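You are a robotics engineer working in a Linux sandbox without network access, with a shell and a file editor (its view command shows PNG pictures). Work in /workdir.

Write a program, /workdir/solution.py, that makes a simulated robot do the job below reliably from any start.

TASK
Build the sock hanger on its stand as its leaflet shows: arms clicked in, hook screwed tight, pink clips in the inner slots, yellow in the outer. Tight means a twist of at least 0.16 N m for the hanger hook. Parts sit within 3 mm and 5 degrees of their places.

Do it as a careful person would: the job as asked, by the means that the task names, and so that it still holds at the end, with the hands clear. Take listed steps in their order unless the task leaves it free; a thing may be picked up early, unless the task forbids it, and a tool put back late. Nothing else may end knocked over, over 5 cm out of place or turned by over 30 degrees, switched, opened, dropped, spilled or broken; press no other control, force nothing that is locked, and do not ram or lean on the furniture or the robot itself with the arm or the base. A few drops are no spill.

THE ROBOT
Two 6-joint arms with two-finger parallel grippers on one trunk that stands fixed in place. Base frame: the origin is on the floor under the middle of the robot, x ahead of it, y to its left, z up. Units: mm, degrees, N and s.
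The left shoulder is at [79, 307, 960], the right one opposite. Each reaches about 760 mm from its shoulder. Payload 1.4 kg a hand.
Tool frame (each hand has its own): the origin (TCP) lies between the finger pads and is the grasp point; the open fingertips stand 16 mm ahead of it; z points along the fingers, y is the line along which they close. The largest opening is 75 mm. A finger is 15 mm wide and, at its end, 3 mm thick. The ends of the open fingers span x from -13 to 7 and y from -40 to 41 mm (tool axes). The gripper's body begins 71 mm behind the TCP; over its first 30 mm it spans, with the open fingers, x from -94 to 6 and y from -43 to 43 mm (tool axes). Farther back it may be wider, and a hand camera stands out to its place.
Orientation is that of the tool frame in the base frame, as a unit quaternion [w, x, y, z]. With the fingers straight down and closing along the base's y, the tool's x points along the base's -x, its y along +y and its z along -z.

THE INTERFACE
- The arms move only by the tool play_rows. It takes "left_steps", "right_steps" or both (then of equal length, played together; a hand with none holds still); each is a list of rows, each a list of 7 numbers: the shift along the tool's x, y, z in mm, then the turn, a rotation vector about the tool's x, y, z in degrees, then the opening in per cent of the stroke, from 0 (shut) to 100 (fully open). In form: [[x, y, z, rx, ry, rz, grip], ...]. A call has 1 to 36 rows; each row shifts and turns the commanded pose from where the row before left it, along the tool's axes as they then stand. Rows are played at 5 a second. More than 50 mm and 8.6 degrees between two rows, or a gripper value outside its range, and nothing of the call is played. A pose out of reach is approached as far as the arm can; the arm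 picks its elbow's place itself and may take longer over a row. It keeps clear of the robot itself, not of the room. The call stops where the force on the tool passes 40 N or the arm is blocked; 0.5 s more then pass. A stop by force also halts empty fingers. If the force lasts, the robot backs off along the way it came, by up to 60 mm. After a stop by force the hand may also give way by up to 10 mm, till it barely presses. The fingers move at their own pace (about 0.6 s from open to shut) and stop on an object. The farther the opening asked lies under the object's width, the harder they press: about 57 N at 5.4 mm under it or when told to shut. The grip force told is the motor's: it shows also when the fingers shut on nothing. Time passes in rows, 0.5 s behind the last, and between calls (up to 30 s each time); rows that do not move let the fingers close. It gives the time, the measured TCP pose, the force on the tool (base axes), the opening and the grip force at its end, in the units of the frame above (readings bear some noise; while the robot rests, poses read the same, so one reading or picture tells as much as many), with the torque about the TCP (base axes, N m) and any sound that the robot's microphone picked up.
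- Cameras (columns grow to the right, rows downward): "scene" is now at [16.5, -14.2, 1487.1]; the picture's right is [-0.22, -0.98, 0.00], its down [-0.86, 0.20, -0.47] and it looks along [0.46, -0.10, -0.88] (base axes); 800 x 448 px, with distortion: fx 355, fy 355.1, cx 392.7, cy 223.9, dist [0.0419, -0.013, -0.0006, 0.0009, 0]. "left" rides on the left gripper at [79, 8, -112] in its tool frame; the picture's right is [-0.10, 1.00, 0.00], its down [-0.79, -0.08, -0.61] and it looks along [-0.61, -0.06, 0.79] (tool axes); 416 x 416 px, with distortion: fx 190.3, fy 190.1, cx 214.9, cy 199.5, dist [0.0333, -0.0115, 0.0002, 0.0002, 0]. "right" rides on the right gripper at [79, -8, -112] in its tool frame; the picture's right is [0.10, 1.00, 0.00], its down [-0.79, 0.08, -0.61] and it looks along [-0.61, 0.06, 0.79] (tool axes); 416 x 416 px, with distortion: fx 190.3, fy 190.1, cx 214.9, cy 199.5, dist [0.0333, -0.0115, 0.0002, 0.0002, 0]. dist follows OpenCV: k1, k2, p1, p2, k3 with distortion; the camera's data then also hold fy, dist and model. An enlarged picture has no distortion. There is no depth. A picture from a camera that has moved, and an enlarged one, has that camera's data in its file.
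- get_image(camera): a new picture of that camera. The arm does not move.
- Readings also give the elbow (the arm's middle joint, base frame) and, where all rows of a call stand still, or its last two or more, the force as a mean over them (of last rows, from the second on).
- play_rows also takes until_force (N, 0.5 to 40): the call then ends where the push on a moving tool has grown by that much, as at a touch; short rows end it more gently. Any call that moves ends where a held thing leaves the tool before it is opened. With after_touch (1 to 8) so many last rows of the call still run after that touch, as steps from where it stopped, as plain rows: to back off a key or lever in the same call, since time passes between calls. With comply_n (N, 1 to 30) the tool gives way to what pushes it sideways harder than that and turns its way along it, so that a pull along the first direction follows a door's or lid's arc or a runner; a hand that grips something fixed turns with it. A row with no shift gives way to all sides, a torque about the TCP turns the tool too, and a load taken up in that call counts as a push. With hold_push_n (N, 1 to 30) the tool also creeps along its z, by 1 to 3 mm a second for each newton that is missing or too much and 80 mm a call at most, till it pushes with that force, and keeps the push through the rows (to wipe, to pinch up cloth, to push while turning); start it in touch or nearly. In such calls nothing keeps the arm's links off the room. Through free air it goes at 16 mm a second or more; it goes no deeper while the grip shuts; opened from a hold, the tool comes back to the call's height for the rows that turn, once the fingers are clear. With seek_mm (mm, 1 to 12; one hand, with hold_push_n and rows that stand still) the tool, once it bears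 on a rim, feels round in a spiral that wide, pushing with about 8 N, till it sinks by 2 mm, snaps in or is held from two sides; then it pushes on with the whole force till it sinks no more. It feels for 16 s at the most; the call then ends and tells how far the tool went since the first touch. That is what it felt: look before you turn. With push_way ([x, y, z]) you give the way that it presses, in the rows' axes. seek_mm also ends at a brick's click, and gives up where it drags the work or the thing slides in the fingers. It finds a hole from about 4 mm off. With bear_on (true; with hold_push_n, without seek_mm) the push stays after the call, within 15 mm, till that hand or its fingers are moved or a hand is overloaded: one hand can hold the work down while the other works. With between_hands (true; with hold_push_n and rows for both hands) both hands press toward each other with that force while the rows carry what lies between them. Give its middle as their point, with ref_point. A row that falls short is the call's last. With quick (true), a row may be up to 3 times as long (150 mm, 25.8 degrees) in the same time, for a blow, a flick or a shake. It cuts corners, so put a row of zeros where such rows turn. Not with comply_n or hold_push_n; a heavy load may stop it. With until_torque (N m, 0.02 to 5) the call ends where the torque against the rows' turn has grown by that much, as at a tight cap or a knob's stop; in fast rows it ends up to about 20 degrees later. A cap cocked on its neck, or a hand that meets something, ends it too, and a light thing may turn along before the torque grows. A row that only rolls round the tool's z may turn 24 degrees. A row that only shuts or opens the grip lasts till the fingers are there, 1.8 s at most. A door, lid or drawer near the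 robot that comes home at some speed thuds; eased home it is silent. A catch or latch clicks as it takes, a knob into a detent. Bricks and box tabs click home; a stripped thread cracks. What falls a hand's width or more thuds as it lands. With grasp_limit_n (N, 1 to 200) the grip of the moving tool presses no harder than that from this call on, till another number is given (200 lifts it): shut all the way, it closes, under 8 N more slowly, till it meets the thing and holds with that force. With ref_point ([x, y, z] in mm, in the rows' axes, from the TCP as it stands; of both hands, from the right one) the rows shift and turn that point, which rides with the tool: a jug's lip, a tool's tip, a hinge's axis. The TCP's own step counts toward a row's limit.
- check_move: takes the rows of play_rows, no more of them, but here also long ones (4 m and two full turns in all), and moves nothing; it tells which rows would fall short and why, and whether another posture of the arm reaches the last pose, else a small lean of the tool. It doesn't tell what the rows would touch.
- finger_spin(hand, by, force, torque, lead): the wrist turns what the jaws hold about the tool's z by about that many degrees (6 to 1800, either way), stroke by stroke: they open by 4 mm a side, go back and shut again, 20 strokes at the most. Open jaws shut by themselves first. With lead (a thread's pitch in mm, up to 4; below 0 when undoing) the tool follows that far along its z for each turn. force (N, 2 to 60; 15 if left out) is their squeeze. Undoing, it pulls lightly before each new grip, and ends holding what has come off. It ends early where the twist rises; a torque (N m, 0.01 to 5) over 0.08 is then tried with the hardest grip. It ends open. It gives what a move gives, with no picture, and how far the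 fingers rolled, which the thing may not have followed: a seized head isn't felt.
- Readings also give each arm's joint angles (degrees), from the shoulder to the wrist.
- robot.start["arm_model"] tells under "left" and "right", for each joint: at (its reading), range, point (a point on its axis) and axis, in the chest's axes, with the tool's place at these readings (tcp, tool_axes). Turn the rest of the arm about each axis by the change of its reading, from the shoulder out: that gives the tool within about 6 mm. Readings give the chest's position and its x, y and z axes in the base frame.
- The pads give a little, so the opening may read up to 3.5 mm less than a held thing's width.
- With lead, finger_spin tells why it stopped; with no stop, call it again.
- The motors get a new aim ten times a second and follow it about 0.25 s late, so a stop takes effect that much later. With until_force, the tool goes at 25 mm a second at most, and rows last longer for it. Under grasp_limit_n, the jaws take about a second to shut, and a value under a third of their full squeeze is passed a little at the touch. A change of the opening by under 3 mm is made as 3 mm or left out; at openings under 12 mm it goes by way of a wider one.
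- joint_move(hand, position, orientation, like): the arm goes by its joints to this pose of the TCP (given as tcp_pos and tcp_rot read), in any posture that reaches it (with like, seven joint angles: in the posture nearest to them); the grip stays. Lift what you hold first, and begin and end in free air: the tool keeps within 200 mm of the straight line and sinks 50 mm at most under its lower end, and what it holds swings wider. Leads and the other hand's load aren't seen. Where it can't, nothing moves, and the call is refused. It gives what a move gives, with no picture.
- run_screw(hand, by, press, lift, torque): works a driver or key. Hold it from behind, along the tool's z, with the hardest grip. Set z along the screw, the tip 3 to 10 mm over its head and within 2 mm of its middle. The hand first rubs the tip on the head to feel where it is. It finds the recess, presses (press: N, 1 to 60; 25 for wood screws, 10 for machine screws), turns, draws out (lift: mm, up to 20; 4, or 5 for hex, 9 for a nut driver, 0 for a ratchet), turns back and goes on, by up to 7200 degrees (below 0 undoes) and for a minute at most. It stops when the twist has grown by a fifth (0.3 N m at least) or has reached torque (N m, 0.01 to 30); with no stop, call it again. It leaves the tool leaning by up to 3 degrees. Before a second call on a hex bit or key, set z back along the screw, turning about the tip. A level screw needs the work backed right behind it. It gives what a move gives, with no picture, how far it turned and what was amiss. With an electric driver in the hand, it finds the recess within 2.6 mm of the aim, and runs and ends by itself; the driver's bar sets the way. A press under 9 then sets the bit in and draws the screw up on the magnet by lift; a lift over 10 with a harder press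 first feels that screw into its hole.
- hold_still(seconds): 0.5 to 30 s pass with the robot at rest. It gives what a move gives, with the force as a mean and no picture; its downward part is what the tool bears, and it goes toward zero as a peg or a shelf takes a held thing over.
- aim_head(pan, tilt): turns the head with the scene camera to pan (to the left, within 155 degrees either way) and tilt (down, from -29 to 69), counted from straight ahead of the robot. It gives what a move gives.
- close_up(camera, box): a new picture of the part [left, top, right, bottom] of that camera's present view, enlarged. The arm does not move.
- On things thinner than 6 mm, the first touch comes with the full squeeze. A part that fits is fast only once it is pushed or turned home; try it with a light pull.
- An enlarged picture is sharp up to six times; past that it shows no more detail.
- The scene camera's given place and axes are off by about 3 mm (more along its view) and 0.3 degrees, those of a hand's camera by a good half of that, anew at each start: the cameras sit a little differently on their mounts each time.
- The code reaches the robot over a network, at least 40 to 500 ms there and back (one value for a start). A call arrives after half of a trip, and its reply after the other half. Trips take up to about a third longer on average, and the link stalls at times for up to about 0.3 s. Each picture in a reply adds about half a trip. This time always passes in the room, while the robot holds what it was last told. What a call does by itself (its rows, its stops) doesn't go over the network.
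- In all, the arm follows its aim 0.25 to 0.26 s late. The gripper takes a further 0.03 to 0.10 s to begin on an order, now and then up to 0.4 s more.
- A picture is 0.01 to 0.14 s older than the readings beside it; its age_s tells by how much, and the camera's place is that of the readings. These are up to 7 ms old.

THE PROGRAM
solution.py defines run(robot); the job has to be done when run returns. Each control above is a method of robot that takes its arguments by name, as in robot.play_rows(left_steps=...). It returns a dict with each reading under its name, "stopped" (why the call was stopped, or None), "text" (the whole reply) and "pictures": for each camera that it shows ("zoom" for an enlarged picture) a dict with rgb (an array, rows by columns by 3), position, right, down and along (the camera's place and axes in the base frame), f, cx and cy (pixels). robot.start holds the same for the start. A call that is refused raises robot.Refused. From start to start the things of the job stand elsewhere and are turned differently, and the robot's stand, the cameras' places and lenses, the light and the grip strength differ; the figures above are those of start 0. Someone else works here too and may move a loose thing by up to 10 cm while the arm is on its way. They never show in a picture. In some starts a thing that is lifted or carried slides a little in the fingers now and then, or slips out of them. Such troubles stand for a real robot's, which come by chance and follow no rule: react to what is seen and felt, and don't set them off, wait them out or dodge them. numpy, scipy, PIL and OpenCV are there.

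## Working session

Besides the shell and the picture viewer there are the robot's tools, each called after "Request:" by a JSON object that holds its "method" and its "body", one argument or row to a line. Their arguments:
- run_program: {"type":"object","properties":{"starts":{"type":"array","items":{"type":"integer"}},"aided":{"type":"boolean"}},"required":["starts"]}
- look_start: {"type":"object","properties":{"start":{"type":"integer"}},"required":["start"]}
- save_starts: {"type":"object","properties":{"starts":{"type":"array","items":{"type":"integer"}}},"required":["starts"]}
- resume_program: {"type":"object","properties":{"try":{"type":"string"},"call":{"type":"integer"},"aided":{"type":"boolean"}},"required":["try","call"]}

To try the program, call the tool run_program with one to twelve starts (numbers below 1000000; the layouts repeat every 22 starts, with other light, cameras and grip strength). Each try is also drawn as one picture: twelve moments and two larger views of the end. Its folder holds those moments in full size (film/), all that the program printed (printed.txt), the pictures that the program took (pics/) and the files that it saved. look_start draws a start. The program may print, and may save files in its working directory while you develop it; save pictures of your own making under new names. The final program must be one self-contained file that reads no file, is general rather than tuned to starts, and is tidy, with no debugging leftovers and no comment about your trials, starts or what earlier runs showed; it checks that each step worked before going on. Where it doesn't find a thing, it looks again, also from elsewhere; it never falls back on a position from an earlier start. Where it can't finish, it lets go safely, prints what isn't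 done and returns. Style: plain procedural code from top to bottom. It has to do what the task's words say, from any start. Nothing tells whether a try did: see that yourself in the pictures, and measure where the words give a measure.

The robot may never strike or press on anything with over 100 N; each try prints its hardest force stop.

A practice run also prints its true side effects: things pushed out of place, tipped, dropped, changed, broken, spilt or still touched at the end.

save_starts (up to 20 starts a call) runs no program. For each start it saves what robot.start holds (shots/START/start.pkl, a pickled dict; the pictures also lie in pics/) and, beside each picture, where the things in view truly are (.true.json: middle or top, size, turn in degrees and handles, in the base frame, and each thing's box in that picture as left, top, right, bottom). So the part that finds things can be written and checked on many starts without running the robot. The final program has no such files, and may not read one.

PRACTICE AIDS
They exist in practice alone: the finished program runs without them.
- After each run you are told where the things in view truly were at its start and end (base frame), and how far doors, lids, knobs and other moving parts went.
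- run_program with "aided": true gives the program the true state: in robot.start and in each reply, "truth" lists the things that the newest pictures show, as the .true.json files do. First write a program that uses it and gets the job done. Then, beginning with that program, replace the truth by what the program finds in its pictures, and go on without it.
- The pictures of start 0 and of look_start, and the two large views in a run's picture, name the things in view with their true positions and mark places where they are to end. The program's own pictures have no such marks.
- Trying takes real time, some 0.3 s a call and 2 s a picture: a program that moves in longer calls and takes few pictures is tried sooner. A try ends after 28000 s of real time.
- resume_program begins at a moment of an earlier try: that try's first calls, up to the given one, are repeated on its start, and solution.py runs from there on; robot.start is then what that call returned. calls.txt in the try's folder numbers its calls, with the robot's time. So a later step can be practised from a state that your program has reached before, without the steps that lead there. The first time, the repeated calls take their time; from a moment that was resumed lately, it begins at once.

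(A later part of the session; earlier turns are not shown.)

```bash
cd /workdir; cat src/70_plan*; cat src/55_world*
```

```text
# ---------------------------------------------------------------- choosing hand, grip and way

HOP = 7.0
ROLLS = (0, 3, -3, 5, -5, 7, -7, 9, -9)


def way_out(stop, maps):
    """The shift that takes a part out of its slot or from under the hanger; None where it can be lifted straight."""
    points = points_of(stop)
    if stop["site"] == "slot":
        return slot_way(stop) * (15 + ((frame_of(stop)[:3, 3] - points) @ slot_way(stop)).max()) + 5 * UP
    if stop["site"] == "table" and points[:, 2].max() < HUB_TOP and (maps[2][cells(points[from_hub(points) < 155])] > HUB_TOP).any():
        nearest = (points[from_hub(points).argmin()] - now["hub"][:3, 3]) * (1, 1, 0)
        return unit(nearest) * 158 - nearest + UP * min(25, HUB_TOP - 6 - points[:, 2].max())


def gape(stop):
    """How wide the fingers come apart for a part at a stop."""
    return 50 if stop["kind"] == "hook" and lean(frame_of(stop)) > 45 else KIT[stop["kind"]]["wide"]


def rolling(tools):
    """How awkward it is that one finger stands lower than the other."""
    return (tools[..., 2, 1] / 0.4) ** 2


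def efforts(stop, maps, picking):
    """For each hand and grip, how awkward it is to hold a part at a stop."""
    kit, frame = KIT[stop["kind"]], frame_of(stop)
    tools = frame @ kit["grips"]
    usable = kit["fine"] & (rolling(tools) < 2.4) & (tools[..., 2, 2] < dict(stud=-0.62, slot=-0.08, hole=-0.08).get(stop["site"], -0.49))
    if stop["site"] == "pocket":
        usable &= (TILTS >= -10) & (TILTS <= np.array([[55], [50]]))
    lift, side = dict(slot=75, hole=90).get(stop["site"], 20), way_out(stop, maps)
    width = gape(stop) if picking or stop["site"] != "pocket" else 20
    cost = np.full((2, *usable.shape), np.inf)
    for i, hand in enumerate(HANDS):
        cost[i][usable] = effort(hand, tools[usable], width, maps, lift, side)
        for turn in (-20, -40, -60) if stop["site"] == "stud" else ():
            cost[i][usable] = np.maximum(cost[i][usable], effort(hand, frame @ spin(turn) @ kit["grips"][usable], width, maps))
    edge_on = (stop["site"] == "slot") * (abs(tools[..., 2, :] @ (79, 0, -112, 1) - HUB_TOP + 1) < 12)
    return cost + rolling(tools) + 4 * edge_on + stop.get("strain", 0) + 4 * (side is not None and stop["site"] == "table")


def tipped(cost):
    """Efforts for setting the hook down on a slant, from which it drops upright."""
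    padded = np.pad(cost, ((0, 0), (0, 0), (6, 6)), constant_values=np.inf)
    return np.array([padded[..., 6 + k:6 + k + cost.shape[2]] + (k / 3) ** 2 for k in range(-6, 7)])


def slanting(stop):
    return stop["kind"] == "hook" and stop["site"] == "table" and lean(stop["frame"]) < 10


def elbow_room(maps):
    """A map of how far it is to the nearest thing."""
    return cv2.distanceTransform((maps[0] <= TABLE).astype(np.uint8), cv2.DIST_L2, 3) * CELL


def free_spots(maps):
    """Some spots of the bare table, clear of the hanger."""
    grid = np.stack(np.meshgrid(np.arange(240, 700, 20), np.arange(-400, 420, 20), [TABLE]), -1).reshape(-1, 3)
    grid = grid[(from_hub(grid) > 175) & np.all([on_ground(grid + (*step, 0)) for step in circle(45, 8)], axis=0)]
    free, spots = np.minimum(elbow_room(maps)[cells(grid)], 90) - grid[:, 0] / 25, []
    while len(spots) < 12 and free.max() > 8:
        spots.append(grid[free.argmax()])
        free[np.linalg.norm(grid - spots[-1], axis=1) < 55] = 0
    return spots


def bare(points, maps):
    return on_ground(points).all() and maps[2][cells(points)].max() <= TABLE


def table_stops(kind, maps):
    """Stops on the bare table, where a part can be set down to be taken anew with another grip or hand."""
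    rests = KIT[kind]["rests"][1:2] if kind == "arm" else KIT[kind]["rests"]
    frames = [spin(yaw, spot) @ rest for spot in free_spots(maps) for rest in rests for yaw in range(0, 360, 20)]
    return [dict(kind=kind, site="table", frame=frame, strain=3 * ramp((inv(now["table"]) @ frame)[0, 3], -190, -290))
            for frame in frames if bare(apply(frame, KIT[kind]["points"]), maps)]


def slot_stops(kind):
    """Stops in the free slots, where a clip can hang to be taken anew."""
    return [on_hanger(kind, k, yaw) for k in vacant(kind) for yaw in range(0, 360, 20) if kind in SLOT_RADIUS]


def askew(stop, roll):
    """A pocket entered with the arm rolled a little, which its play allows and which gains reach."""
    local = stop["local"] @ pose((0, 0, -9), (roll, 0, 0)) @ pose((0, 0, 9))
    return dict(stop, local=local, frame=hanger() @ local, strain=abs(roll) * 0.7)


def open_goals(kind):
    """The free places for a kind of part; each is a list of stops that are all equally right.

    As in the leaflet, three arms go into every other pocket first."""
    free = [k for k in range(COUNTS[kind]) if (kind, k) not in now["built"]]
    if kind == "arm" and 3 < len(free) < 6:
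        free = [k for k in free if ("arm", (k + 2) % 6) in now["built"] or ("arm", (k + 4) % 6) in now["built"]]
    if kind == "arm":
        return [[askew(on_hanger(kind, k), roll) for roll in ROLLS] for k in free]
    return [[on_hanger(kind, k, yaw) for yaw in range(0, 360, 20 if kind == "hook" else 180)] for k in free]


def routes(things, urgent=(), aside=()):
    """For each free place, the first move on the easiest way there; the most awkward place comes first.

    A way has up to two stops between. With aside (parts to keep clear of), it begins with one on the table.
    A move is the place's name, the thing, the hand, the grip, the stop and the slant at which to let go there."""
    kind, habit = things[0]["kind"], ((abs(TILTS) - 25) / 45) ** 2 + 0.5 * (TILTS < 0)
    picks = np.array([efforts(thing, reliefs(thing), True) + habit for thing in things])
    haste = np.reshape([20 * among(thing, urgent) for thing in things], (-1, 1, 1, 1))
    maps, moves, stops = reliefs(*things[:len(things) == 1]), [], None
    for goal in open_goals(kind):
        ends = np.array([efforts(stop, maps, False) for stop in goal])
        options, onward, name = goal, ends, goal[0]["name"]
        if aside or (picks + ends.min(0) - haste).min() > HOP - haste.max():
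            if stops is None:
                later = reliefs(*things[:len(things) == 1], more=aside)
                stops = [] if aside else slot_stops(kind)
                stops += table_stops(kind, later) if aside or any(thing["site"] == "table" for thing in things) else []
                takes = np.array([efforts(stop, later, True) for stop in stops]).reshape(-1, *ends.shape[1:])
                leaves = np.array([tipped(c).min(0) if slanting(stop) else c for stop, c in zip(stops, takes)]).reshape(takes.shape)
            for _ in range(2):
                worth = HOP + (takes + habit + onward.min(0)).min((1, 2, 3))
                options = goal + [dict(stop, bound=name) for stop in stops]
                onward = np.concatenate([ends, leaves + worth[:, None, None, None]])
            onward[:len(goal)] += np.inf if aside else 0
        total = picks + onward.min(0)
        i, *grip = np.unravel_index((total - haste).argmin(), total.shape)
        stop = options[onward[(slice(None), *grip)].argmin()]
        slant = 5 * (tipped(efforts(stop, later, True))[(slice(None), *grip)].argmin() - 6) if slanting(stop) else 0
        urge = total.min() * (-1 if aside else 1) + 1000 * (things[i].get("bound") == name)
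        if total.min() < np.inf:
            moves.append((urge, name, things[i], HANDS[grip[0]], KIT[kind]["grips"][grip[1], grip[2]], stop, slant))
        now["log"] = now.get("log", []) + [round(float(total.min()), 1)]  #dbg
    return [move_[1:] for move_ in sorted(moves, key=lambda move_: -move_[0])]


def hindered(things, arms):
    """The things that get harder to take once these arms stand."""
    return [thing for thing in things if arms and
            efforts(thing, reliefs(thing, more=arms), True).min() > efforts(thing, reliefs(thing), True).min() + 2.5]


def grounded(kind, frame, height=0):
    return raised(frame, TABLE + height - apply(frame, KIT[kind]["bulk"])[:, 2].min())


def leaning(frame, pitch, roll):
    """An arm's frame with its root lifted by pitch over its tip, and rolled."""
    return frame @ pose((136, 0, 0), (0, pitch, 0)) @ pose((-136, 0, 0), (roll, 0, 0))


def odd_grips(thing):
    """Grips on the thin stretches of a part as it lies, in the part's frame. They may be somewhat askew."""
    kind, frame = thing["kind"], thing["frame"]
    along, outline = bearing(frame[:3, :3] @ KIT[kind]["long"]), KIT[kind]["shape"][0][::4, :3]
    tools = np.array([spin(along + way + yaw, spot) @ pose(turn=(roll, 0, 0)) @ pinch((0, 0, 1.5), 0, tilt)
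                      for spot in apply(frame, KIT[kind]["stretches"]) for way in (0, 180) for yaw in range(-40, 41, 20)
                      for roll in range(-30, 31, 15) for tilt in range(-36, 61, 12)])
    lifted = np.array([over_table(tool, ODD_WIDE, TABLE) for tool in tools])
    odd = inv(frame) @ lifted[np.linalg.norm((lifted - tools)[:, :3, 3], axis=1) < 4]
    odd = odd[untouched(outline, odd, ODD_WIDE - 4)]
    return odd[untouched(outline, [squared(kind, grip) for grip in odd], ODD_THICK[1])]


def fetch_move(thing):
    """The easiest way to lay a part down handier with an odd grip: cost, hand, grip and the frame in which to let go.

    An arm that is let go askew or leaning drops onto its feet; one on its back may first be laid on its side."""
    kind, maps, later, drops = thing["kind"], reliefs(thing), reliefs(thing, more=arms_to_come()), [(0, 0, 0)]
    if kind == "arm":
        drops = [(pitch, roll, (roll / 12) ** 2 + pitch / 8) for pitch in (0, 10) for roll in range(-24, 25, 8)]
        drops += [(pitch, 0, pitch / 8) for pitch in (45, 52, 59)]
        drops += [(0, side * roll, 3 * HOP + abs(roll - 90) / 4) for side in (1, -1) for roll in (88, 96, 104) if lean(thing["frame"]) > 135]
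    stops = [(stop["frame"], efforts(stop, later, True).min() + stop["strain"] + 2 * HOP * (kind == "hook" and not slanting(stop)))
             for stop in table_stops(kind, later)]
    frames = np.array([grounded(kind, leaning(frame, *drop[:2]), 1) for frame, _ in stops for drop in drops]).reshape(-1, 4, 4)
    landing = np.array([handy + drop[2] for _, handy in stops for drop in drops])
    odd, corners, best = odd_grips(thing), np.vstack(hand_parts(ODD_WIDE)), (np.inf,)
    tools, skew = thing["frame"] @ odd, np.array([size(between(grip, squared(kind, grip))[3:]) for grip in odd])
    for hand in HANDS:
        picks = effort(hand, tools, ODD_WIDE, maps, 20, way_out(thing, maps)) + rolling(tools) + (skew / 18) ** 2
        for i in np.argsort(picks):
            if picks[i] + landing.min(initial=np.inf) < best[0]:
                ends = frames @ squared(kind, odd[i])
                lifts = np.maximum(0, TABLE + 6 * (corners[:, 2] < -11) - ends[:, 2, :3] @ corners.T - ends[:, 2, 3:]).max(1)
                ends[:, 2, 3] += lifts
                total = picks[i] + landing + rolling(ends) + 2 * (1 + ends[:, 2, 2]) + (lifts / 6) ** 2
                rows = np.argsort(total + np.maximum(0, 25 - reserve(hand, ends)) ** 2 / 20)[:30]
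                for row, cost in zip(rows, total[rows] + effort(hand, ends[rows], ODD_WIDE, maps)):
                    best = min(best, (cost, hand, odd[i], frames[row]), key=lambda move_: move_[0])
    return best


def pushed(frame, radius, spot, way):
    """Where a thing slides, whose weight rests about that radius out, when a fingertip pushes a spot of it a short way."""
    way = (way @ frame[:3, :3])[:2]
    shift = (radius ** 2 * way + spot * (spot @ way)) / (radius ** 2 + spot @ spot)
    return frame @ spin(np.degrees(spot[0] * shift[1] - spot[1] * shift[0]) / radius ** 2, (*shift, 0))


def rakes(points, spot, floor, free):
    """The shifts of a spot of a part that take it into the open, with their costs; the best come first."""
    def openness(places):
        return free[cells(places)].mean() + free[cells(places)].max() / 2 - places[:, 0].mean() / 12

    middle, found = pose(points.mean(0)), []
    lever, radius = (spot - middle[:3, 3])[:2], 1.2 * size(points[:, :2].std(0))
    for way in np.c_[circle(1, 24), np.zeros(24)]:
        frame, snags = middle, 0
        for distance in range(10, 170, 10):
            if (way @ frame[:3, :3])[:2] @ lever > 0.7 * size(lever) + 3:
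                break
            frame = pushed(frame, radius, lever, 10 * way)
            moved = apply(frame @ inv(middle), points)
            snags += (floor[0][cells(moved)] > moved[:, 2] + 3).mean()
            gain = openness(moved) - openness(points)
            if gain > 4 and on_ground(moved).mean() >= on_ground(points).mean():
                found.append((40 * snags + distance / 40 - gain / 3, way * distance))
    return sorted(found, key=lambda rake_: rake_[0])[:24]


def rake_move(thing):
    """The easiest way to rake a part into the open with the shut fingertips: cost, hand and the tool's four poses.

    The fingers may reach under the hanger. They go in over the part, down behind it, and out along the table."""
    points, maps, floor = apply(thing["frame"], KIT[thing["kind"]]["points"]), reliefs(thing), reliefs(thing, under=True)
    above = np.vstack([apply(hanger(), HUB_POINTS[::90])] + [apply(frame_of(it), KIT[it["kind"]]["points"][::3]) for it in hung()])
    tips = np.array([spin(heading, 7.5 * UP) @ pose(turn=(roll, 0, 0)) @ pinch((0, 0, 0), 0, tilt)
                     for heading in range(-150, 151, 15) for roll in range(-40, 41, 20) for tilt in range(-36, 61, 12)])
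    free, best = elbow_room(reliefs(thing, more=arms_to_come())).clip(None, 50), (np.inf,)
    for spot, hand in itertools.product(apply(thing["frame"], KIT[thing["kind"]]["stretches"]), HANDS):
        heights = points[np.linalg.norm(points[:, :2] - spot[:2], axis=1) < 16, 2]
        tools, hop = pose((*spot[:2], max(TABLE, heights.min()))) @ tips, np.ptp(heights) + 5
        starts = effort(hand, tools, 0, floor) + 2 * rolling(tools)
        rows = np.flatnonzero(starts < np.inf)
        rows = rows[untouched(above, tools[rows], 0, 3)]
        for cost, shift in rakes(points, spot, floor, free):
            if cost + starts[rows].min(initial=np.inf) < best[0]:
                total = cost + starts[rows] + effort(hand, pose(shift) @ tools[rows], 0, maps, hop)
                for i in (i for i in np.argsort(total)[:20] if total[i] < best[0]):
                    line = np.array([pose(unit(shift) * along) @ tools[rows[i]] for along in np.arange(-48, size(shift) + 1, 4)])
                    line = line[untouched(points, line[:12], 0, 3.5).cumprod().sum() - 1:]
                    swept = np.concatenate([line[::3], raised(line[::3], hop)])
                    if len(line) > 1 and reserve(hand, line[0]) > 3 and room(hand, swept, 0, floor).all() and untouched(above, swept, 0, 2).all():
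                        best = total[i], hand, (raised(line[-1], hop), raised(line[0], hop), line[0], line[-1])
    return best


def stranded(limit):
    """The parts on the table that no usual grip takes with an effort under the limit, or on to their places."""
    return [thing for thing in now["things"] if thing["site"] == "table" and
            (efforts(thing, reliefs(thing), True).min() > limit or thing["kind"] == "arm" and lean(thing["frame"]) > 30)]


def arms_to_come():
    return [on_hanger("arm", k) for k in range(6) if ("arm", k) not in now["built"]]


def choose(kind):
    """The next move of a kind of part, if there is one. What an arm of the hanger would shut in is used or put aside before."""
    things = [thing for thing in now["things"] if thing["kind"] == kind]
    if not things:
        raise lost("the next %s part" % kind)
    coming = arms_to_come()
    urgent = hindered([thing for thing in now["things"] if thing["site"] == "table" and "bound" not in thing], coming)
    fallen = [thing for thing in things if thing.get("fallen")]
    moves = routes([thing for thing in things if thing["site"] == "slot"][:1] or things, urgent + fallen)
    if not moves:
        return None
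    for name, thing, *rest in moves:
        if not hindered([other for other in urgent if other is not thing], [on_hanger(*name)]):
            return thing, *rest
    for thing in hindered([other for other in urgent if other is not moves[0][1]], [on_hanger(*moves[0][0])]):
        for move_ in routes([thing], aside=coming):
            return move_[1:]
    return moves[0][1:]


def clearing_move(kind):
    """The move that lays the nearest neighbour of a shut-in part aside."""
    shut_in = [thing for thing in now["things"] if thing["kind"] == kind]
    near = [(np.linalg.norm(points_of(thing)[::9, None, :2] - points_of(other)[::9, :2], axis=2).min(), other)
            for thing in shut_in for other in now["things"] if other["kind"] != kind and "local" not in other]
    for gap, other in sorted(near, key=lambda pair: pair[0]):
        for move_ in routes([other], aside=shut_in + arms_to_come()) if gap < 70 else ():
            return move_[1:]
    raise Trouble("no way was found to bring the next %s part to its place" % kind)


# ---------------------------------------------------------------- what stands where
# A thing or a stop is a dict: kind, frame and site ("table", "hole", "pocket", "stud" or "slot").
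# On the hanger it also has a name, and local: its frame in the hub's frame.

SLOT_RADIUS, PLAY = dict(pink=76, yellow=125), 5.7
CELL, CORNER, MARGINS = 2.0, np.array([-100.0, -760.0]), (2, 6, 12, 20)


def among(thing, things):
    return any(thing is other for other in things)


def hanger():
    return now["hub"] @ spin(now["twist"])


def on_hanger(kind, k, yaw=0):
    """The k-th place for a kind of part, with the part turned there by yaw."""
    site, place = dict(arm=("pocket", (0, 0, 0)), hook=("stud", (0, 0, 17.3))).get(kind) or ("slot", (SLOT_RADIUS[kind], 0, 9))
    local = spin(60 * k) @ spin(yaw, place)
    return dict(kind=kind, site=site, name=(kind, k), local=local, frame=hanger() @ local)


def vacant(kind):
    """The numbers of the places for a kind of part in which nothing is known to be."""
    taken = list(now["built"]) + [thing.get("name") for thing in now["things"]]
    return [k for k in range(COUNTS[kind]) if (kind, k) not in taken]


def slot_way(stop):
    """The direction in which a slot is open."""
    return (hanger() @ spin(60 * stop["name"][1]))[:3, :3] @ (0, -1, 0)


def perches(frame, stop):
    """A clip's frame, and as it may hang with its head on the ramps at the slot's mouth."""
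    return [pose(frame[:3, 3], rot(np.cross(slot_way(stop), UP) * tilt) @ frame[:3, :3]) for tilt in (0, 8, 16, -8)]


def frame_of(thing):
    return hanger() @ thing["local"] if "local" in thing else thing["frame"]


def points_of(thing):
    return apply(frame_of(thing), KIT[thing["kind"]]["bulk"])


def hung():
    return [thing for thing in now["things"] if "local" in thing] + list(now["built"].values())


def hanger_points():
    return np.vstack([apply(hanger(), HUB_POINTS)] + [points_of(thing) for thing in hung()])


def reliefs(*without, more=(), under=False):
    """Maps of how high things stand, with every thing widened by each of the margins; with under, the hanger is left out."""
    things = [dict(kind="block", frame=now["block"]), *now["things"], *now["built"].values(), *more]
    points = np.vstack([now["clutter"], apply(hanger(), HUB_POINTS[HUB_POINTS[:, 2] < (-30 if under else 30)])]
                       + [points_of(thing) for thing in things if not among(thing, without) and not (under and "local" in thing)])
    points = points[np.argsort(points[:, 2])]
    relief = np.full((560, 760), TABLE, np.float32)
    relief[cells(points)] = points[:, 2].clip(TABLE)
    relief[:105, 200:560] = 1400
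    return np.array([cv2.dilate(relief, disc(int(margin / CELL))) for margin in MARGINS])


def cells(points):
    index = ((points[..., :2] - CORNER) / CELL).astype(int)
    return index[..., 0].clip(0, 559), index[..., 1].clip(0, 759)


@functools.lru_cache(None)
def hand_points(width):
    """Points on the hand's skin, those of the fingertips first, and how many these are."""
    parts = hand_parts(width)
    tips = np.vstack([skin(corners[:8], 4.5) for corners in parts[:2]])
    others = np.vstack([skin(corners, gap) for corners, gap in zip(parts, (11, 11, 14, 28, 11, 14))])
    return np.vstack([tips, others[others[:, 2] < -11]]).astype(np.float32), len(tips)


def room(hand, tools, width, maps, load=()):
    """For each pose: 0 if the hand or its load touches something, up to 3 if all is well clear."""
    points, tips = hand_points(round(width))
    points = np.vstack([points, np.reshape(load, (-1, 3))]).astype(np.float32)
    points = points @ tools[:, :3, :3].transpose(0, 2, 1).astype(np.float32) + tools[:, None, :3, 3].astype(np.float32)
    q = np.radians(joints_for(hand, tools))
    swing, pitch = -SIDE[hand] * q[:, 0], q[:, 1:4].sum(1) - np.pi
    ahead = np.c_[np.cos(swing) * np.cos(pitch), np.sin(swing) * np.cos(pitch), -np.sin(pitch)]
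    wrist = (tools @ inv(FLANGE))[:, :3, 3]
    points = np.concatenate([points, np.stack([wrist + ahead * d - 35 * UP for d in (40, 70, 100)], 1)], 1)
    where_, height = cells(points), points[..., 2]
    gaps = [height - relief[where_] for relief in maps]
    above_table = height[:, tips:].min(1) - TABLE
    return np.sum([(gaps[k][:, :tips].min(1) > -2.5) & (gaps[k + 1][:, tips:].min(1) > MARGINS[k + 1] - 3)
                   & (above_table > 5) for k in range(3)], axis=0)


def effort(hand, tools, width, maps, lift=20, side=None):
    """How awkward each pose is, with the way there from above and from the side; infinite where it cannot be had.

    Poses count as awkward where the hand's camera has no clear view, and near one that has failed."""
    ways = [tools] if side is None else [tools, pose(side) @ tools]
    spare = np.min([reserve(hand, way) for way in ways + [raised(ways[-1], lift)]], axis=0)
    rows, cost = np.flatnonzero(spare > 3), np.full(len(tools), np.inf)
    if len(rows):
        space = np.min([room(hand, way[rows], width, maps) for way in ways], axis=0)
        line = np.moveaxis(tools[rows, :3] @ np.linspace((79, 0, -112, 1), (16, 0, -13, 1), 14).T, 1, 2)
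        blind = (line[..., 2] < maps[1][cells(line)] + 8).any(1)
        cost[rows] = (np.maximum(0, 25 - spare[rows]) / 11) ** 2 + np.array([np.inf, 4, 1, 0])[space] + 2 * blind
    for tool in (tool for other, tool in now["shunned"] if other == hand):
        cost += 6 * (np.linalg.norm(tools[:, :3, 3] - tool[:3, 3], axis=1) < 15) * ((tools[:, :3, :3] * tool[:3, :3]).sum((1, 2)) > 2.9)
    return cost


def easiest(tools, width, maps, extra=0):
    """The hand and the index of the least awkward of some poses."""
    cost = np.array([effort(hand, tools, width, maps) + extra for hand in HANDS])
    if cost.min() == np.inf:
        raise Trouble("no hand has room there")
    return HANDS[cost.min(1).argmin()], cost.min(0).argmin()


def from_hub(points):
    return np.linalg.norm(points[..., :2] - now["hub"][:2, 3], axis=-1)


def on_ground(points):
    """Which points are over the part of the table that belongs to the kit."""
    x, y, _ = apply(inv(now["table"]), points).T
    return (x > -300) & (x < 200) & (y > -290) & (y < 380)


def built_shape():
    """The hub with the roots of its arms, in the hub's frame."""
    root = ARM[0][ARM[0][:, 0] < 62], ARM[1]
    return joined(HUB, *[placed(root, spin(60 * k)) for kind, k in now["built"] if kind == "arm"])


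def around(camera, frame, *without):
    """The solids of what may hide a frame from a camera: hub, block and the parts near the line of sight."""
    start = frame[:3, 3]
    line = start + unit(eye_of(camera)[:3, 3] - start) * np.arange(0, 160, 25)[:, None]
    near = [thing for thing in now["things"] + list(now["built"].values()) if not among(thing, without)
            and np.linalg.norm(points_of(thing)[::9, None] - line, axis=2).min() < 45]
    shapes = [placed(KIT[thing["kind"]]["shape"], frame_of(thing)) for thing in near]
    return joined(placed(BLOCK, now["block"]), placed(HUB, hanger()), *shapes)[1]
```

```bash
cd /workdir; cat src/25_kit* src/30_fit* src/40_move*
```

```text
# ---------------------------------------------------------------- the parts of the kit
# rests: a part's frames over a spot of the table, one for each way in which it can lie there.
# grips: the tool's frames in the part's frame, by heading and tilt; fine tells which leave the part untouched.
# stretches: spots where an odd grip or a fingertip can move a part that lies awkwardly; it is thin across its axis "long".

TABLE, HUB_TOP = 720.0, 809.5
TILTS = np.arange(-160, 161, 5)
ODD_THICK, ODD_WIDE = (3, 17), 30


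def resting(shape, middle, up, height=0):
    frame = pose(turn=turn_onto(up, UP)) @ pose(-np.array(middle))
    return raised(frame, height - apply(frame, shape[0][:, :3])[:, 2].min())


def part(shape, middle, ups, gap=1.6):
    return dict(shape=shape, bulk=cloud(shape, gap), points=cloud(shape, 2.2 * gap), middle=np.array(middle, float),
                rests=[resting(shape, middle, up[:3], *up[3:]) for up in ups])


def tumbled(kit, axis, rolls):
    """A part's frames where it has fallen on other things, with its long axis sloping or lifted off the table."""
    slopes = [(slope, 0) for slope in range(-60, 61, 12)] + list(itertools.product(range(-24, 25, 12), (15, 30, 45, 100)))
    return [resting(kit["shape"], kit["middle"], np.roll(rot((roll, 0, 0)) @ rot((0, slope, 0)) @ UP, axis), height)
            for roll in rolls for slope, height in slopes]


def pinch(spot, heading, tilt):
    """The tool's pose with the fingertips' middle on a spot, but no part of them over 5.5 mm below it."""
    tool = tool_pose(spot, heading, tilt) @ pose((0, 0, -12))
    return raised(tool, max(0, spot[2] - 5.5 - apply(tool, [(5.5, 0, 16), (-6, 0, 16)])[:, 2].min()))


def untouched(points, tools, width, margin=0):
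    """For each of the tool's poses, whether the hand, opened so wide, is clear of some points."""
    solids = [solid(corners) for corners in hand_parts(width)]
    return np.array([min(depth_in(p, solids[:2]).min(), depth_in(p, solids[2:]).min() - 4) > margin
                     for p in (apply(inv(tool), points) for tool in tools)], bool)


def grips(shape, spot, headings, thick, wide):
    """Grips on a spot where the part is so thick; the fingers come so wide apart."""
    frames = np.array([[pinch(spot, heading, tilt) for tilt in TILTS] for heading in headings])
    return dict(grips=frames, fine=np.array([untouched(shape[0][::4, :3], row, thick + 0.8) for row in frames]),
                spot=np.array(spot, float), thick=(thick - 4, thick + 1.5), wide=wide)


def squared(kind, grip):
    """An odd grip as it is once the part has turned its flat sides to the pads."""
    across = grip[:3, 1] * (1 - KIT[kind]["long"])
    pad = apply(grip, (0, 0, 12))
    return pose(pad, turn_onto(grip[:3, 1], across if kind == "hook" else across * (abs(across) == abs(across).max()))) @ pose(-pad) @ grip


KIT = dict(arm=dict(part(ARM, (75, 0, 0), [(0, 0, 1, 7.2), (-0.098, 0, 1), (0, 0, -1), (0, 1, 0), (0, -1, 0)]),
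                    **grips(ARM, (27, 0, 8.3), (0, 180), 12, 28),
                    stretches=[(x, 0, 4.5) for x in (21, 40, 56, 84, 100, 118, 131)], long=EYE[0, :3]),
           hook=dict(part(HOOK, (0, 0, 10), [(0, 0, 1), (0.29, -0.94, -0.19), (0.29, 0.94, -0.19)]),
                     **grips(HOOK, (0, 0, 8.2), range(0, 360, 10), 38, 64), stretches=[(0, 0, 6), (0, 0, 71.5)], long=EYE[0, :3]),
           pink=dict(part(CLIP, (0, 0, -30), [(0, 1, -0.02), (1, 0, -0.07)]),
                     **grips(CLIP, (0, 0, 8.2), range(0, 360, 5), 13, 28), stretches=[(0, 0, z) for z in (5, -38, -52, -66)], long=UP),
           block=part(BLOCK, (0, 0, 0), [(0, 0, 1)], 3.5))
KIT["yellow"] = KIT["pink"]
FALLEN = dict(arm=tumbled(KIT["arm"], 0, range(0, 360, 45)), hook=tumbled(KIT["hook"], 2, range(0, 360, 30)),
              pink=tumbled(KIT["pink"], 2, range(0, 180, 45)), yellow=tumbled(KIT["pink"], 2, range(0, 180, 45)))
COUNTS = dict(arm=6, hook=1, pink=6, yellow=6)
HUB_POINTS = cloud(joined(HUB, STAND), 1.8)

# ---------------------------------------------------------------- fitting shapes to pictures
# "view" is a shape's frame in the camera's frame; "cover" lists solids, in the camera's frame, that may hide it.

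def hidden(points, eye, solids, margin):
    hit = np.zeros(len(points), bool)
    ways = eye - points
    for planes in solids:
        depth, rate = points @ planes[:, :3].T + planes[:, 3] - margin, ways @ planes[:, :3].T
        cross = -depth / np.where(rate == 0, 1e-9, rate)
        hit |= np.where(rate < 0, cross, 0).max(1).clip(0) < np.where(rate >= 0, cross, 1).min(1).clip(None, 1)
    return hit


def in_sight(picture, shape, view, cover=(), border=4):
    """The edge points that should show: their rows, spots and normals in the picture."""
    edges = shape[0]
    eye = inv(view)[:3, 3]
    ways = eye - edges[:, :3]
    ways /= np.linalg.norm(ways, axis=1)[:, None]
    a, b = (ways * edges[:, 6:9]).sum(1), (ways * edges[:, 9:12]).sum(1)
    points = apply(view, edges[:, :3])
    rows = np.flatnonzero(((a * b < 0) | ((edges[:, 12] == 0) & (np.minimum(a, b) > 0.15))) & (points[:, 2] > 20))
    spots = pixels(picture, points[rows])
    rows = rows[((spots > border) & (spots < np.array(picture["rgb"].shape[1::-1]) - border)).all(1)]
    rows = rows[~hidden(edges[rows, :3], eye, shape[1], -0.15)]
    rows = rows[~hidden(points[rows], np.zeros(3), cover, 1.0)]
    spots = pixels(picture, points[rows])
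    along = pixels(picture, apply(view, edges[rows, :3] + 0.3 * edges[rows, 3:6])) - spots
    length = np.linalg.norm(along, axis=1)
    plain = length * points[rows, 2] > 0.06 * picture["f"]
    return rows[plain], spots[plain], (along[plain] / length[plain, None])[:, ::-1] * (-1, 1)


def toned(picture):
    """The picture smoothed, with its dark parts lifted."""
    if "toned" not in picture:
        picture["toned"] = 14 * np.sqrt(cv2.GaussianBlur(picture["rgb"].astype(np.float32), (0, 0), 0.8) + 20)
    return picture["toned"]


def nearest_edges(picture, spots, normals, span):
    """How far along its normal each spot is from an edge of the picture, and that edge's weight."""
    steps = np.arange(-span - 1, span + 1.01, 0.5)
    profile = 0
    for side in (-1.5, 0, 1.5):
        grid = ((spots + side * normals[:, ::-1] * (1, -1))[:, None] + steps[None, :, None] * normals[:, None]).astype(np.float32)
        profile = profile + cv2.remap(toned(picture), grid[..., 0], grid[..., 1], cv2.INTER_LINEAR, borderMode=cv2.BORDER_REPLICATE) / 3
    slope, steps = np.linalg.norm(profile[:, 2:] - profile[:, :-2], axis=2), steps[1:-1]
    peaks = (slope[:, 1:-1] >= slope[:, :-2]) & (slope[:, 1:-1] > slope[:, 2:])
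    merit = peaks * np.minimum(slope[:, 1:-1], 18) * np.exp(-(steps[1:-1] / span) ** 2)
    i, j = np.arange(len(spots)), merit.argmax(1) + 1
    a, b, c = slope[i, j - 1], slope[i, j], slope[i, j + 1]
    offsets = steps[j] + np.clip(0.25 * (a - c) / np.minimum(a - 2 * b + c, -1e-6), -0.5, 0.5)
    return offsets, np.clip((b - 2) / 8, 0, 1) * (merit.max(1) > 0)


def refine(picture, shape, view, cover=(), give=(10, 10, 10, 6, 6, 6), spans=(8, 6, 4, 3, 2, 2)):
    """Pulls a shape onto the picture's edges; give is how far (mm, degrees) it may be from view.

    Returns the new view, the share of its edges found, their count and the fit's information matrix."""
    step, stiffness = np.zeros(6), np.diag(1 / np.array(give, float) ** 2)
    for span in spans:
        now = nudged(view, step)
        rows, spots, normals = in_sight(picture, shape, now, cover)
        if len(rows) < 12:
            return dict(view=view, share=0.0, count=0, info=np.zeros((6, 6)))
        offsets, weights = nearest_edges(picture, spots, normals, span)
        points = shape[0][rows, :3]
        slopes = np.array([((pixels(picture, apply(nudged(view, step + d), points)) - spots) * normals).sum(1) / 0.01
                           for d in np.eye(6) * 0.01]).T
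        change, scale = np.zeros(6), max(0.5, span / 4)
        for k in range(8):
            trust = 0.3 * weights / (1 + ((slopes @ change - offsets) / (scale * (3 if k < 2 else 1))) ** 2)
            info = slopes.T @ (slopes * trust[:, None])
            change = np.linalg.solve(info + stiffness, slopes.T @ (trust * offsets) - stiffness @ step)
        step = step + change
    share = float(np.mean((abs(slopes @ change - offsets) < 1.2) & (weights > 0.15)))
    return dict(view=nudged(view, step), share=share, count=len(rows), info=info)


def edge_maps(picture, shrink):
    """For eight directions, how plainly the shrunk picture has an edge across each."""
    key = ("maps", shrink)
    if key not in picture:
        small = cv2.resize(toned(picture), None, fx=1 / shrink, fy=1 / shrink, interpolation=cv2.INTER_AREA)
        dx, dy = cv2.Sobel(small, cv2.CV_32F, 1, 0) / 4, cv2.Sobel(small, cv2.CV_32F, 0, 1) / 4
        slope = np.array([np.linalg.norm(dx * np.cos(a) + dy * np.sin(a), axis=2) for a in np.arange(8) * np.pi / 8], np.float32)
        plain = np.clip((slope - 2 * np.roll(slope, 4, 0) - 2) / 25, 0, 1)
        picture[key] = np.array([cv2.GaussianBlur(m, (0, 0), 1.0) for m in plain - 0.5 * plain.mean(0)])
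    return picture[key]


def slide(picture, shape, view, cover, reach, shrink):
    """The best of all sideways shifts of a view, up to reach pixels: its merit and the shifted view."""
    rows, spots, normals = in_sight(picture, shape, view, cover, -reach / 2)
    if len(rows) < 12:
        return -1.0, view
    pick = np.linspace(0, len(rows) - 1, min(len(rows), 240)).astype(int)
    n = int(reach / shrink) + 1
    maps = np.pad(edge_maps(picture, shrink), ((0, 0), (2 * n + 2,) * 2, (2 * n + 2,) * 2))
    cells = np.round((spots[pick] + 0.5) / shrink - 0.5).astype(int) + n + 2
    ways = np.round(np.arctan2(normals[pick, 1], normals[pick, 0]) * 8 / np.pi).astype(int) % 8
    merit = sum(maps[k, y:y + 2 * n + 1, x:x + 2 * n + 1] for k, (x, y) in zip(ways, cells)) / len(pick)
    shift = (np.array(np.unravel_index(merit.argmax(), merit.shape)[::-1]) - n) * shrink
    middle = apply(view, shape[0][rows, :3]).mean(0)
    way = rays(picture, pixels(picture, middle) + shift)[0]
    return float(merit.max() * np.sqrt(len(rows))), pose(unit(way) * size(middle) - middle) @ view


def search(picture, shape, views, reach, cover=(), give=(10, 10, 10, 6, 6, 6), grain=1.2):
    """The best fit among several guessed views, each of which may be off sideways by reach (mm)."""
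    scale = picture["f"] / apply(views[0], shape[0][:, :3].mean(0))[2]
    shrink = int(np.clip(round(grain * scale), 1, 8))
    tries = sorted((slide(picture, shape, v, cover, reach * scale, shrink) for v in views), key=lambda t: -t[0])
    spans = [s for s in (12, 8, 6, 4) if s <= 2 * shrink + 2] + [3, 3, 2, 2]
    fits = [refine(picture, shape, view, cover, give, spans) for _, view in tries[:2 + len(tries) // 8]]
    return max(fits, key=lambda fit: (fit["share"] - 0.3) * fit["count"])


# ---------------------------------------------------------------- where the hands truly are
# Each arm's errors: six joint offsets, the shoulder's shift (3) and lean (2), the camera's turn (3).

USUAL_ERRORS = np.array([0, 0, 0, 0, 0, 0, 2.1, 0, -2.2, 0, -1.0, 0, 0, 0])
ERROR_SPREAD = np.array([1, 0.6, 0.7, 2.5, 1.5, 2.5, 8, 5, 3, 0.15, 0.3, 0.15, 0.15, 0.15])
DEAD_BAND = np.array([0.05, 0.22, 0.1, 0.2, 0.23, 0.25])

now = {}


class Trouble(Exception):
    """A step that did not work out."""


def footing(hand, errors):
    return pose(shoulder(hand) + errors[6:9], (*errors[9:11], 0)) @ pose(-shoulder(hand))


def shifted(hand, tool, change, bend=0):
    """A tool's pose after a small change of the joints' angles, to which their sag is added so many times."""
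    q = joints_for(hand, tool)
    return links(hand, q + change + bend * sag(hand, q))[-1] @ inv(links(hand, q)[-1]) @ tool


def true_pose(hand, reading, errors=None):
    errors = now["errors"][hand] if errors is None else errors
    return footing(hand, errors) @ shifted(hand, reading, errors[:6], 1)


def reading_for(hand, tool):
    """What the motors will read when the tool is truly at this pose."""
    errors = now["errors"][hand]
    return shifted(hand, inv(footing(hand, errors)) @ tool, -errors[:6], -1)


def reserve(hand, tool):
    """Degrees left to a joint's limit or mm to the trunk, for one pose or many; below zero it is out of reach."""
    errors = now["errors"][hand]
    q = joints_for(hand, inv(footing(hand, errors)) @ tool) - errors[:6]
    ahead = (tool[..., 0, :] @ np.array([(-44, 0, -166, 1), (-44, 0, -100, 1), (79, 0, -112, 1)]).T - (240, 246, 188)).min(-1)
    return np.minimum(np.minimum(q - JOINT_LOW, JOINT_HIGH - q).min(-1), ahead)


def where(hand):
    return true_pose(hand, read_pose(now["reply"], hand))


def mount(hand, errors=None):
    """The hand's camera in its tool's frame."""
    return now["mount"][hand] @ pose(turn=(now["errors"][hand] if errors is None else errors)[11:14])


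def learn_from(hand, fit):
    """Adds a sight of the hub to what is known of an arm's errors."""
    noise = np.linalg.inv(fit["info"] + 1e-6 * np.eye(6)) + np.diag([0.6, 0.6, 0.4, 0.07, 0.07, 0.12]) ** 2
    sights = now["sights"][hand]
    sights.append((read_pose(now["reply"], hand), fit["view"], now["hub"], np.linalg.cholesky(np.linalg.inv(noise)).T))

    def misses(errors):
        return np.concatenate([weigh @ between(view, inv(true_pose(hand, reading, errors) @ mount(hand, errors)) @ hub)
                               for reading, view, hub, weigh in sights])

    errors = now["errors"][hand]
    slopes = np.array([(misses(errors + d) - misses(errors)) / 0.01 for d in np.eye(14) * 0.01]).T
    for _ in range(4):
        miss = misses(errors)
        trust = np.repeat(1 / (1 + (miss.reshape(-1, 6) ** 2).sum(1) / 25), 6) if len(sights) > 3 else np.ones(len(miss))
        errors = errors - np.linalg.solve(slopes.T @ (slopes * trust[:, None]) + np.diag(ERROR_SPREAD ** -2.0),
                                          slopes.T @ (trust * miss) + (errors - USUAL_ERRORS) / ERROR_SPREAD ** 2)
    now["errors"][hand] = errors


# ---------------------------------------------------------------- moving

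def opening(hand):
    return now["reply"][hand + "_opening"]


def force(hand):
    return np.array(now["reply"][hand + "_wrist_force"], float)


def play(hand, steps, **options):
    """Plays steps (tool axes) and tells whether all of them were played."""
    rows = [[*map(float, step), float(np.clip(now["width"][hand] / 0.75, 0, 100))] for step in steps]
    for i in range(0, len(rows), 36):
        now["reply"] = now["robot"].play_rows(**{hand + "_steps": rows[i:i + 36]}, **options)
        if "left the tool" in str(now["reply"]["stopped"]):
            now["holding"] = None
            raise Trouble("a part slipped out of the %s hand" % hand)
        if now["reply"]["stopped"] or "out of reach" in now["reply"]["text"]:
            return False
    return True


def steps_along(start, poses, pace, turn):
    steps = []
    for end in poses:
        whole = between(start, end)
        count = max(1, int(np.ceil(max(size(whole[:3]) / pace, size(whole[3:]) / turn))))
        frames = [nudged(start, whole * i / count) for i in range(count + 1)]
        steps += [between(a, b) for a, b in zip(frames, frames[1:])]
        start = end
    return steps


def move(hand, *poses, pace=40, turn=8, rest=1, **options):
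    """Takes the tool through true poses and tells whether it got there. The command leads each joint by its friction."""
    aims = [read_pose(now["reply"], hand)] + [reading_for(hand, p) for p in poses]
    q = joints_for(hand, np.array(aims))
    lead = np.clip(3 * (q[-1] - q[-2]), -DEAD_BAND, DEAD_BAND)
    start, aims[-1] = shifted(hand, aims[0], now["slack"][hand]), shifted(hand, aims[-1], lead)
    done = play(hand, steps_along(start, aims[1:], pace, turn) + [np.zeros(6)] * rest, **options)
    lag = q[-1] - joints_for(hand, read_pose(now["reply"], hand))
    now["slack"][hand] = (lead + 0.5 * lag * (abs(lag).max() < 2.5)) * done
    return done or not now["reply"]["stopped"] and abs(between(where(hand), poses[-1])).max() < 4


def wind(hand, angle, **options):
    """Swings the tool clockwise about the hub's axis, in steps that do not strain against what it holds."""
    start, axis, count = where(hand), now["hub"][:3, 3], int(abs(angle) / 6) + 1
    aims = [reading_for(hand, swung(start, axis, angle * i / count)) for i in range(count + 1)]
    now["slack"][hand] = np.zeros(6)
    return play(hand, steps_along(aims[0], aims[1:], 40, 8) + [np.zeros(6)], **options)


def settle(hand, target, within=0.6, tries=5):
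    """In free air: works off what the soft joints leave between the tool and its target."""
    for _ in range(tries):
        miss = between(where(hand), target)
        if size(miss[:3]) < within and size(miss[3:]) < within:
            break
        move(hand, target, pace=20)


def set_width(hand, width, rest=4, **options):
    now["width"][hand] = width
    play(hand, [np.zeros(6)] * rest, **options)


# ---------------------------------------------------------------- looking

def close_up(camera, points, margin=6):
    """An enlarged picture that holds points given in the camera's frame."""
    lens = now["lens"][camera]
    frame = np.array(lens["rgb"].shape[1::-1], float)
    spots = pixels(lens, points[points[:, 2] > 20]).clip(0, frame)
    box = frame * np.clip(np.max((np.ptp(spots, axis=0) + 2 * margin) / frame), 1 / 6, 1)
    corner = np.clip((spots.min(0) + spots.max(0) - box) / 2, 0, frame - box)
    return now["robot"].close_up(camera=camera, box=[int(round(v)) for v in (*corner, *(corner + box))])["pictures"]["zoom"]


def eye_of(camera):
    return now["scene"] if camera == "scene" else where(camera) @ mount(camera)


def own_fingers(hand):
    return [solid(corners) @ mount(hand) for corners in hand_parts(opening(hand))[:3]]


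def sight(camera, shape, guesses, reach, give, cover=(), focus=None):
    """Fits a shape near its guessed frames, off by up to reach (mm); cover lists solids in the base frame."""
    eye = eye_of(camera)
    views = [inv(eye) @ guess for guess in guesses]
    points = np.vstack([apply(view, shape[0][::5, :3] if focus is None else focus) for view in views])
    if np.median(points[:, 2]) < 40:
        return dict(frame=guesses[0], view=views[0], share=0.0, count=0, info=np.zeros((6, 6)))
    picture = close_up(camera, points, 3 + reach * now["lens"][camera]["f"] / np.median(points[:, 2]))
    cover = [part @ eye for part in cover] + (own_fingers(camera) if camera in HANDS else [])
    fit = search(picture, shape, views, reach, cover, give)
    return dict(fit, frame=eye @ fit["view"], picture=picture, cover=cover)
```

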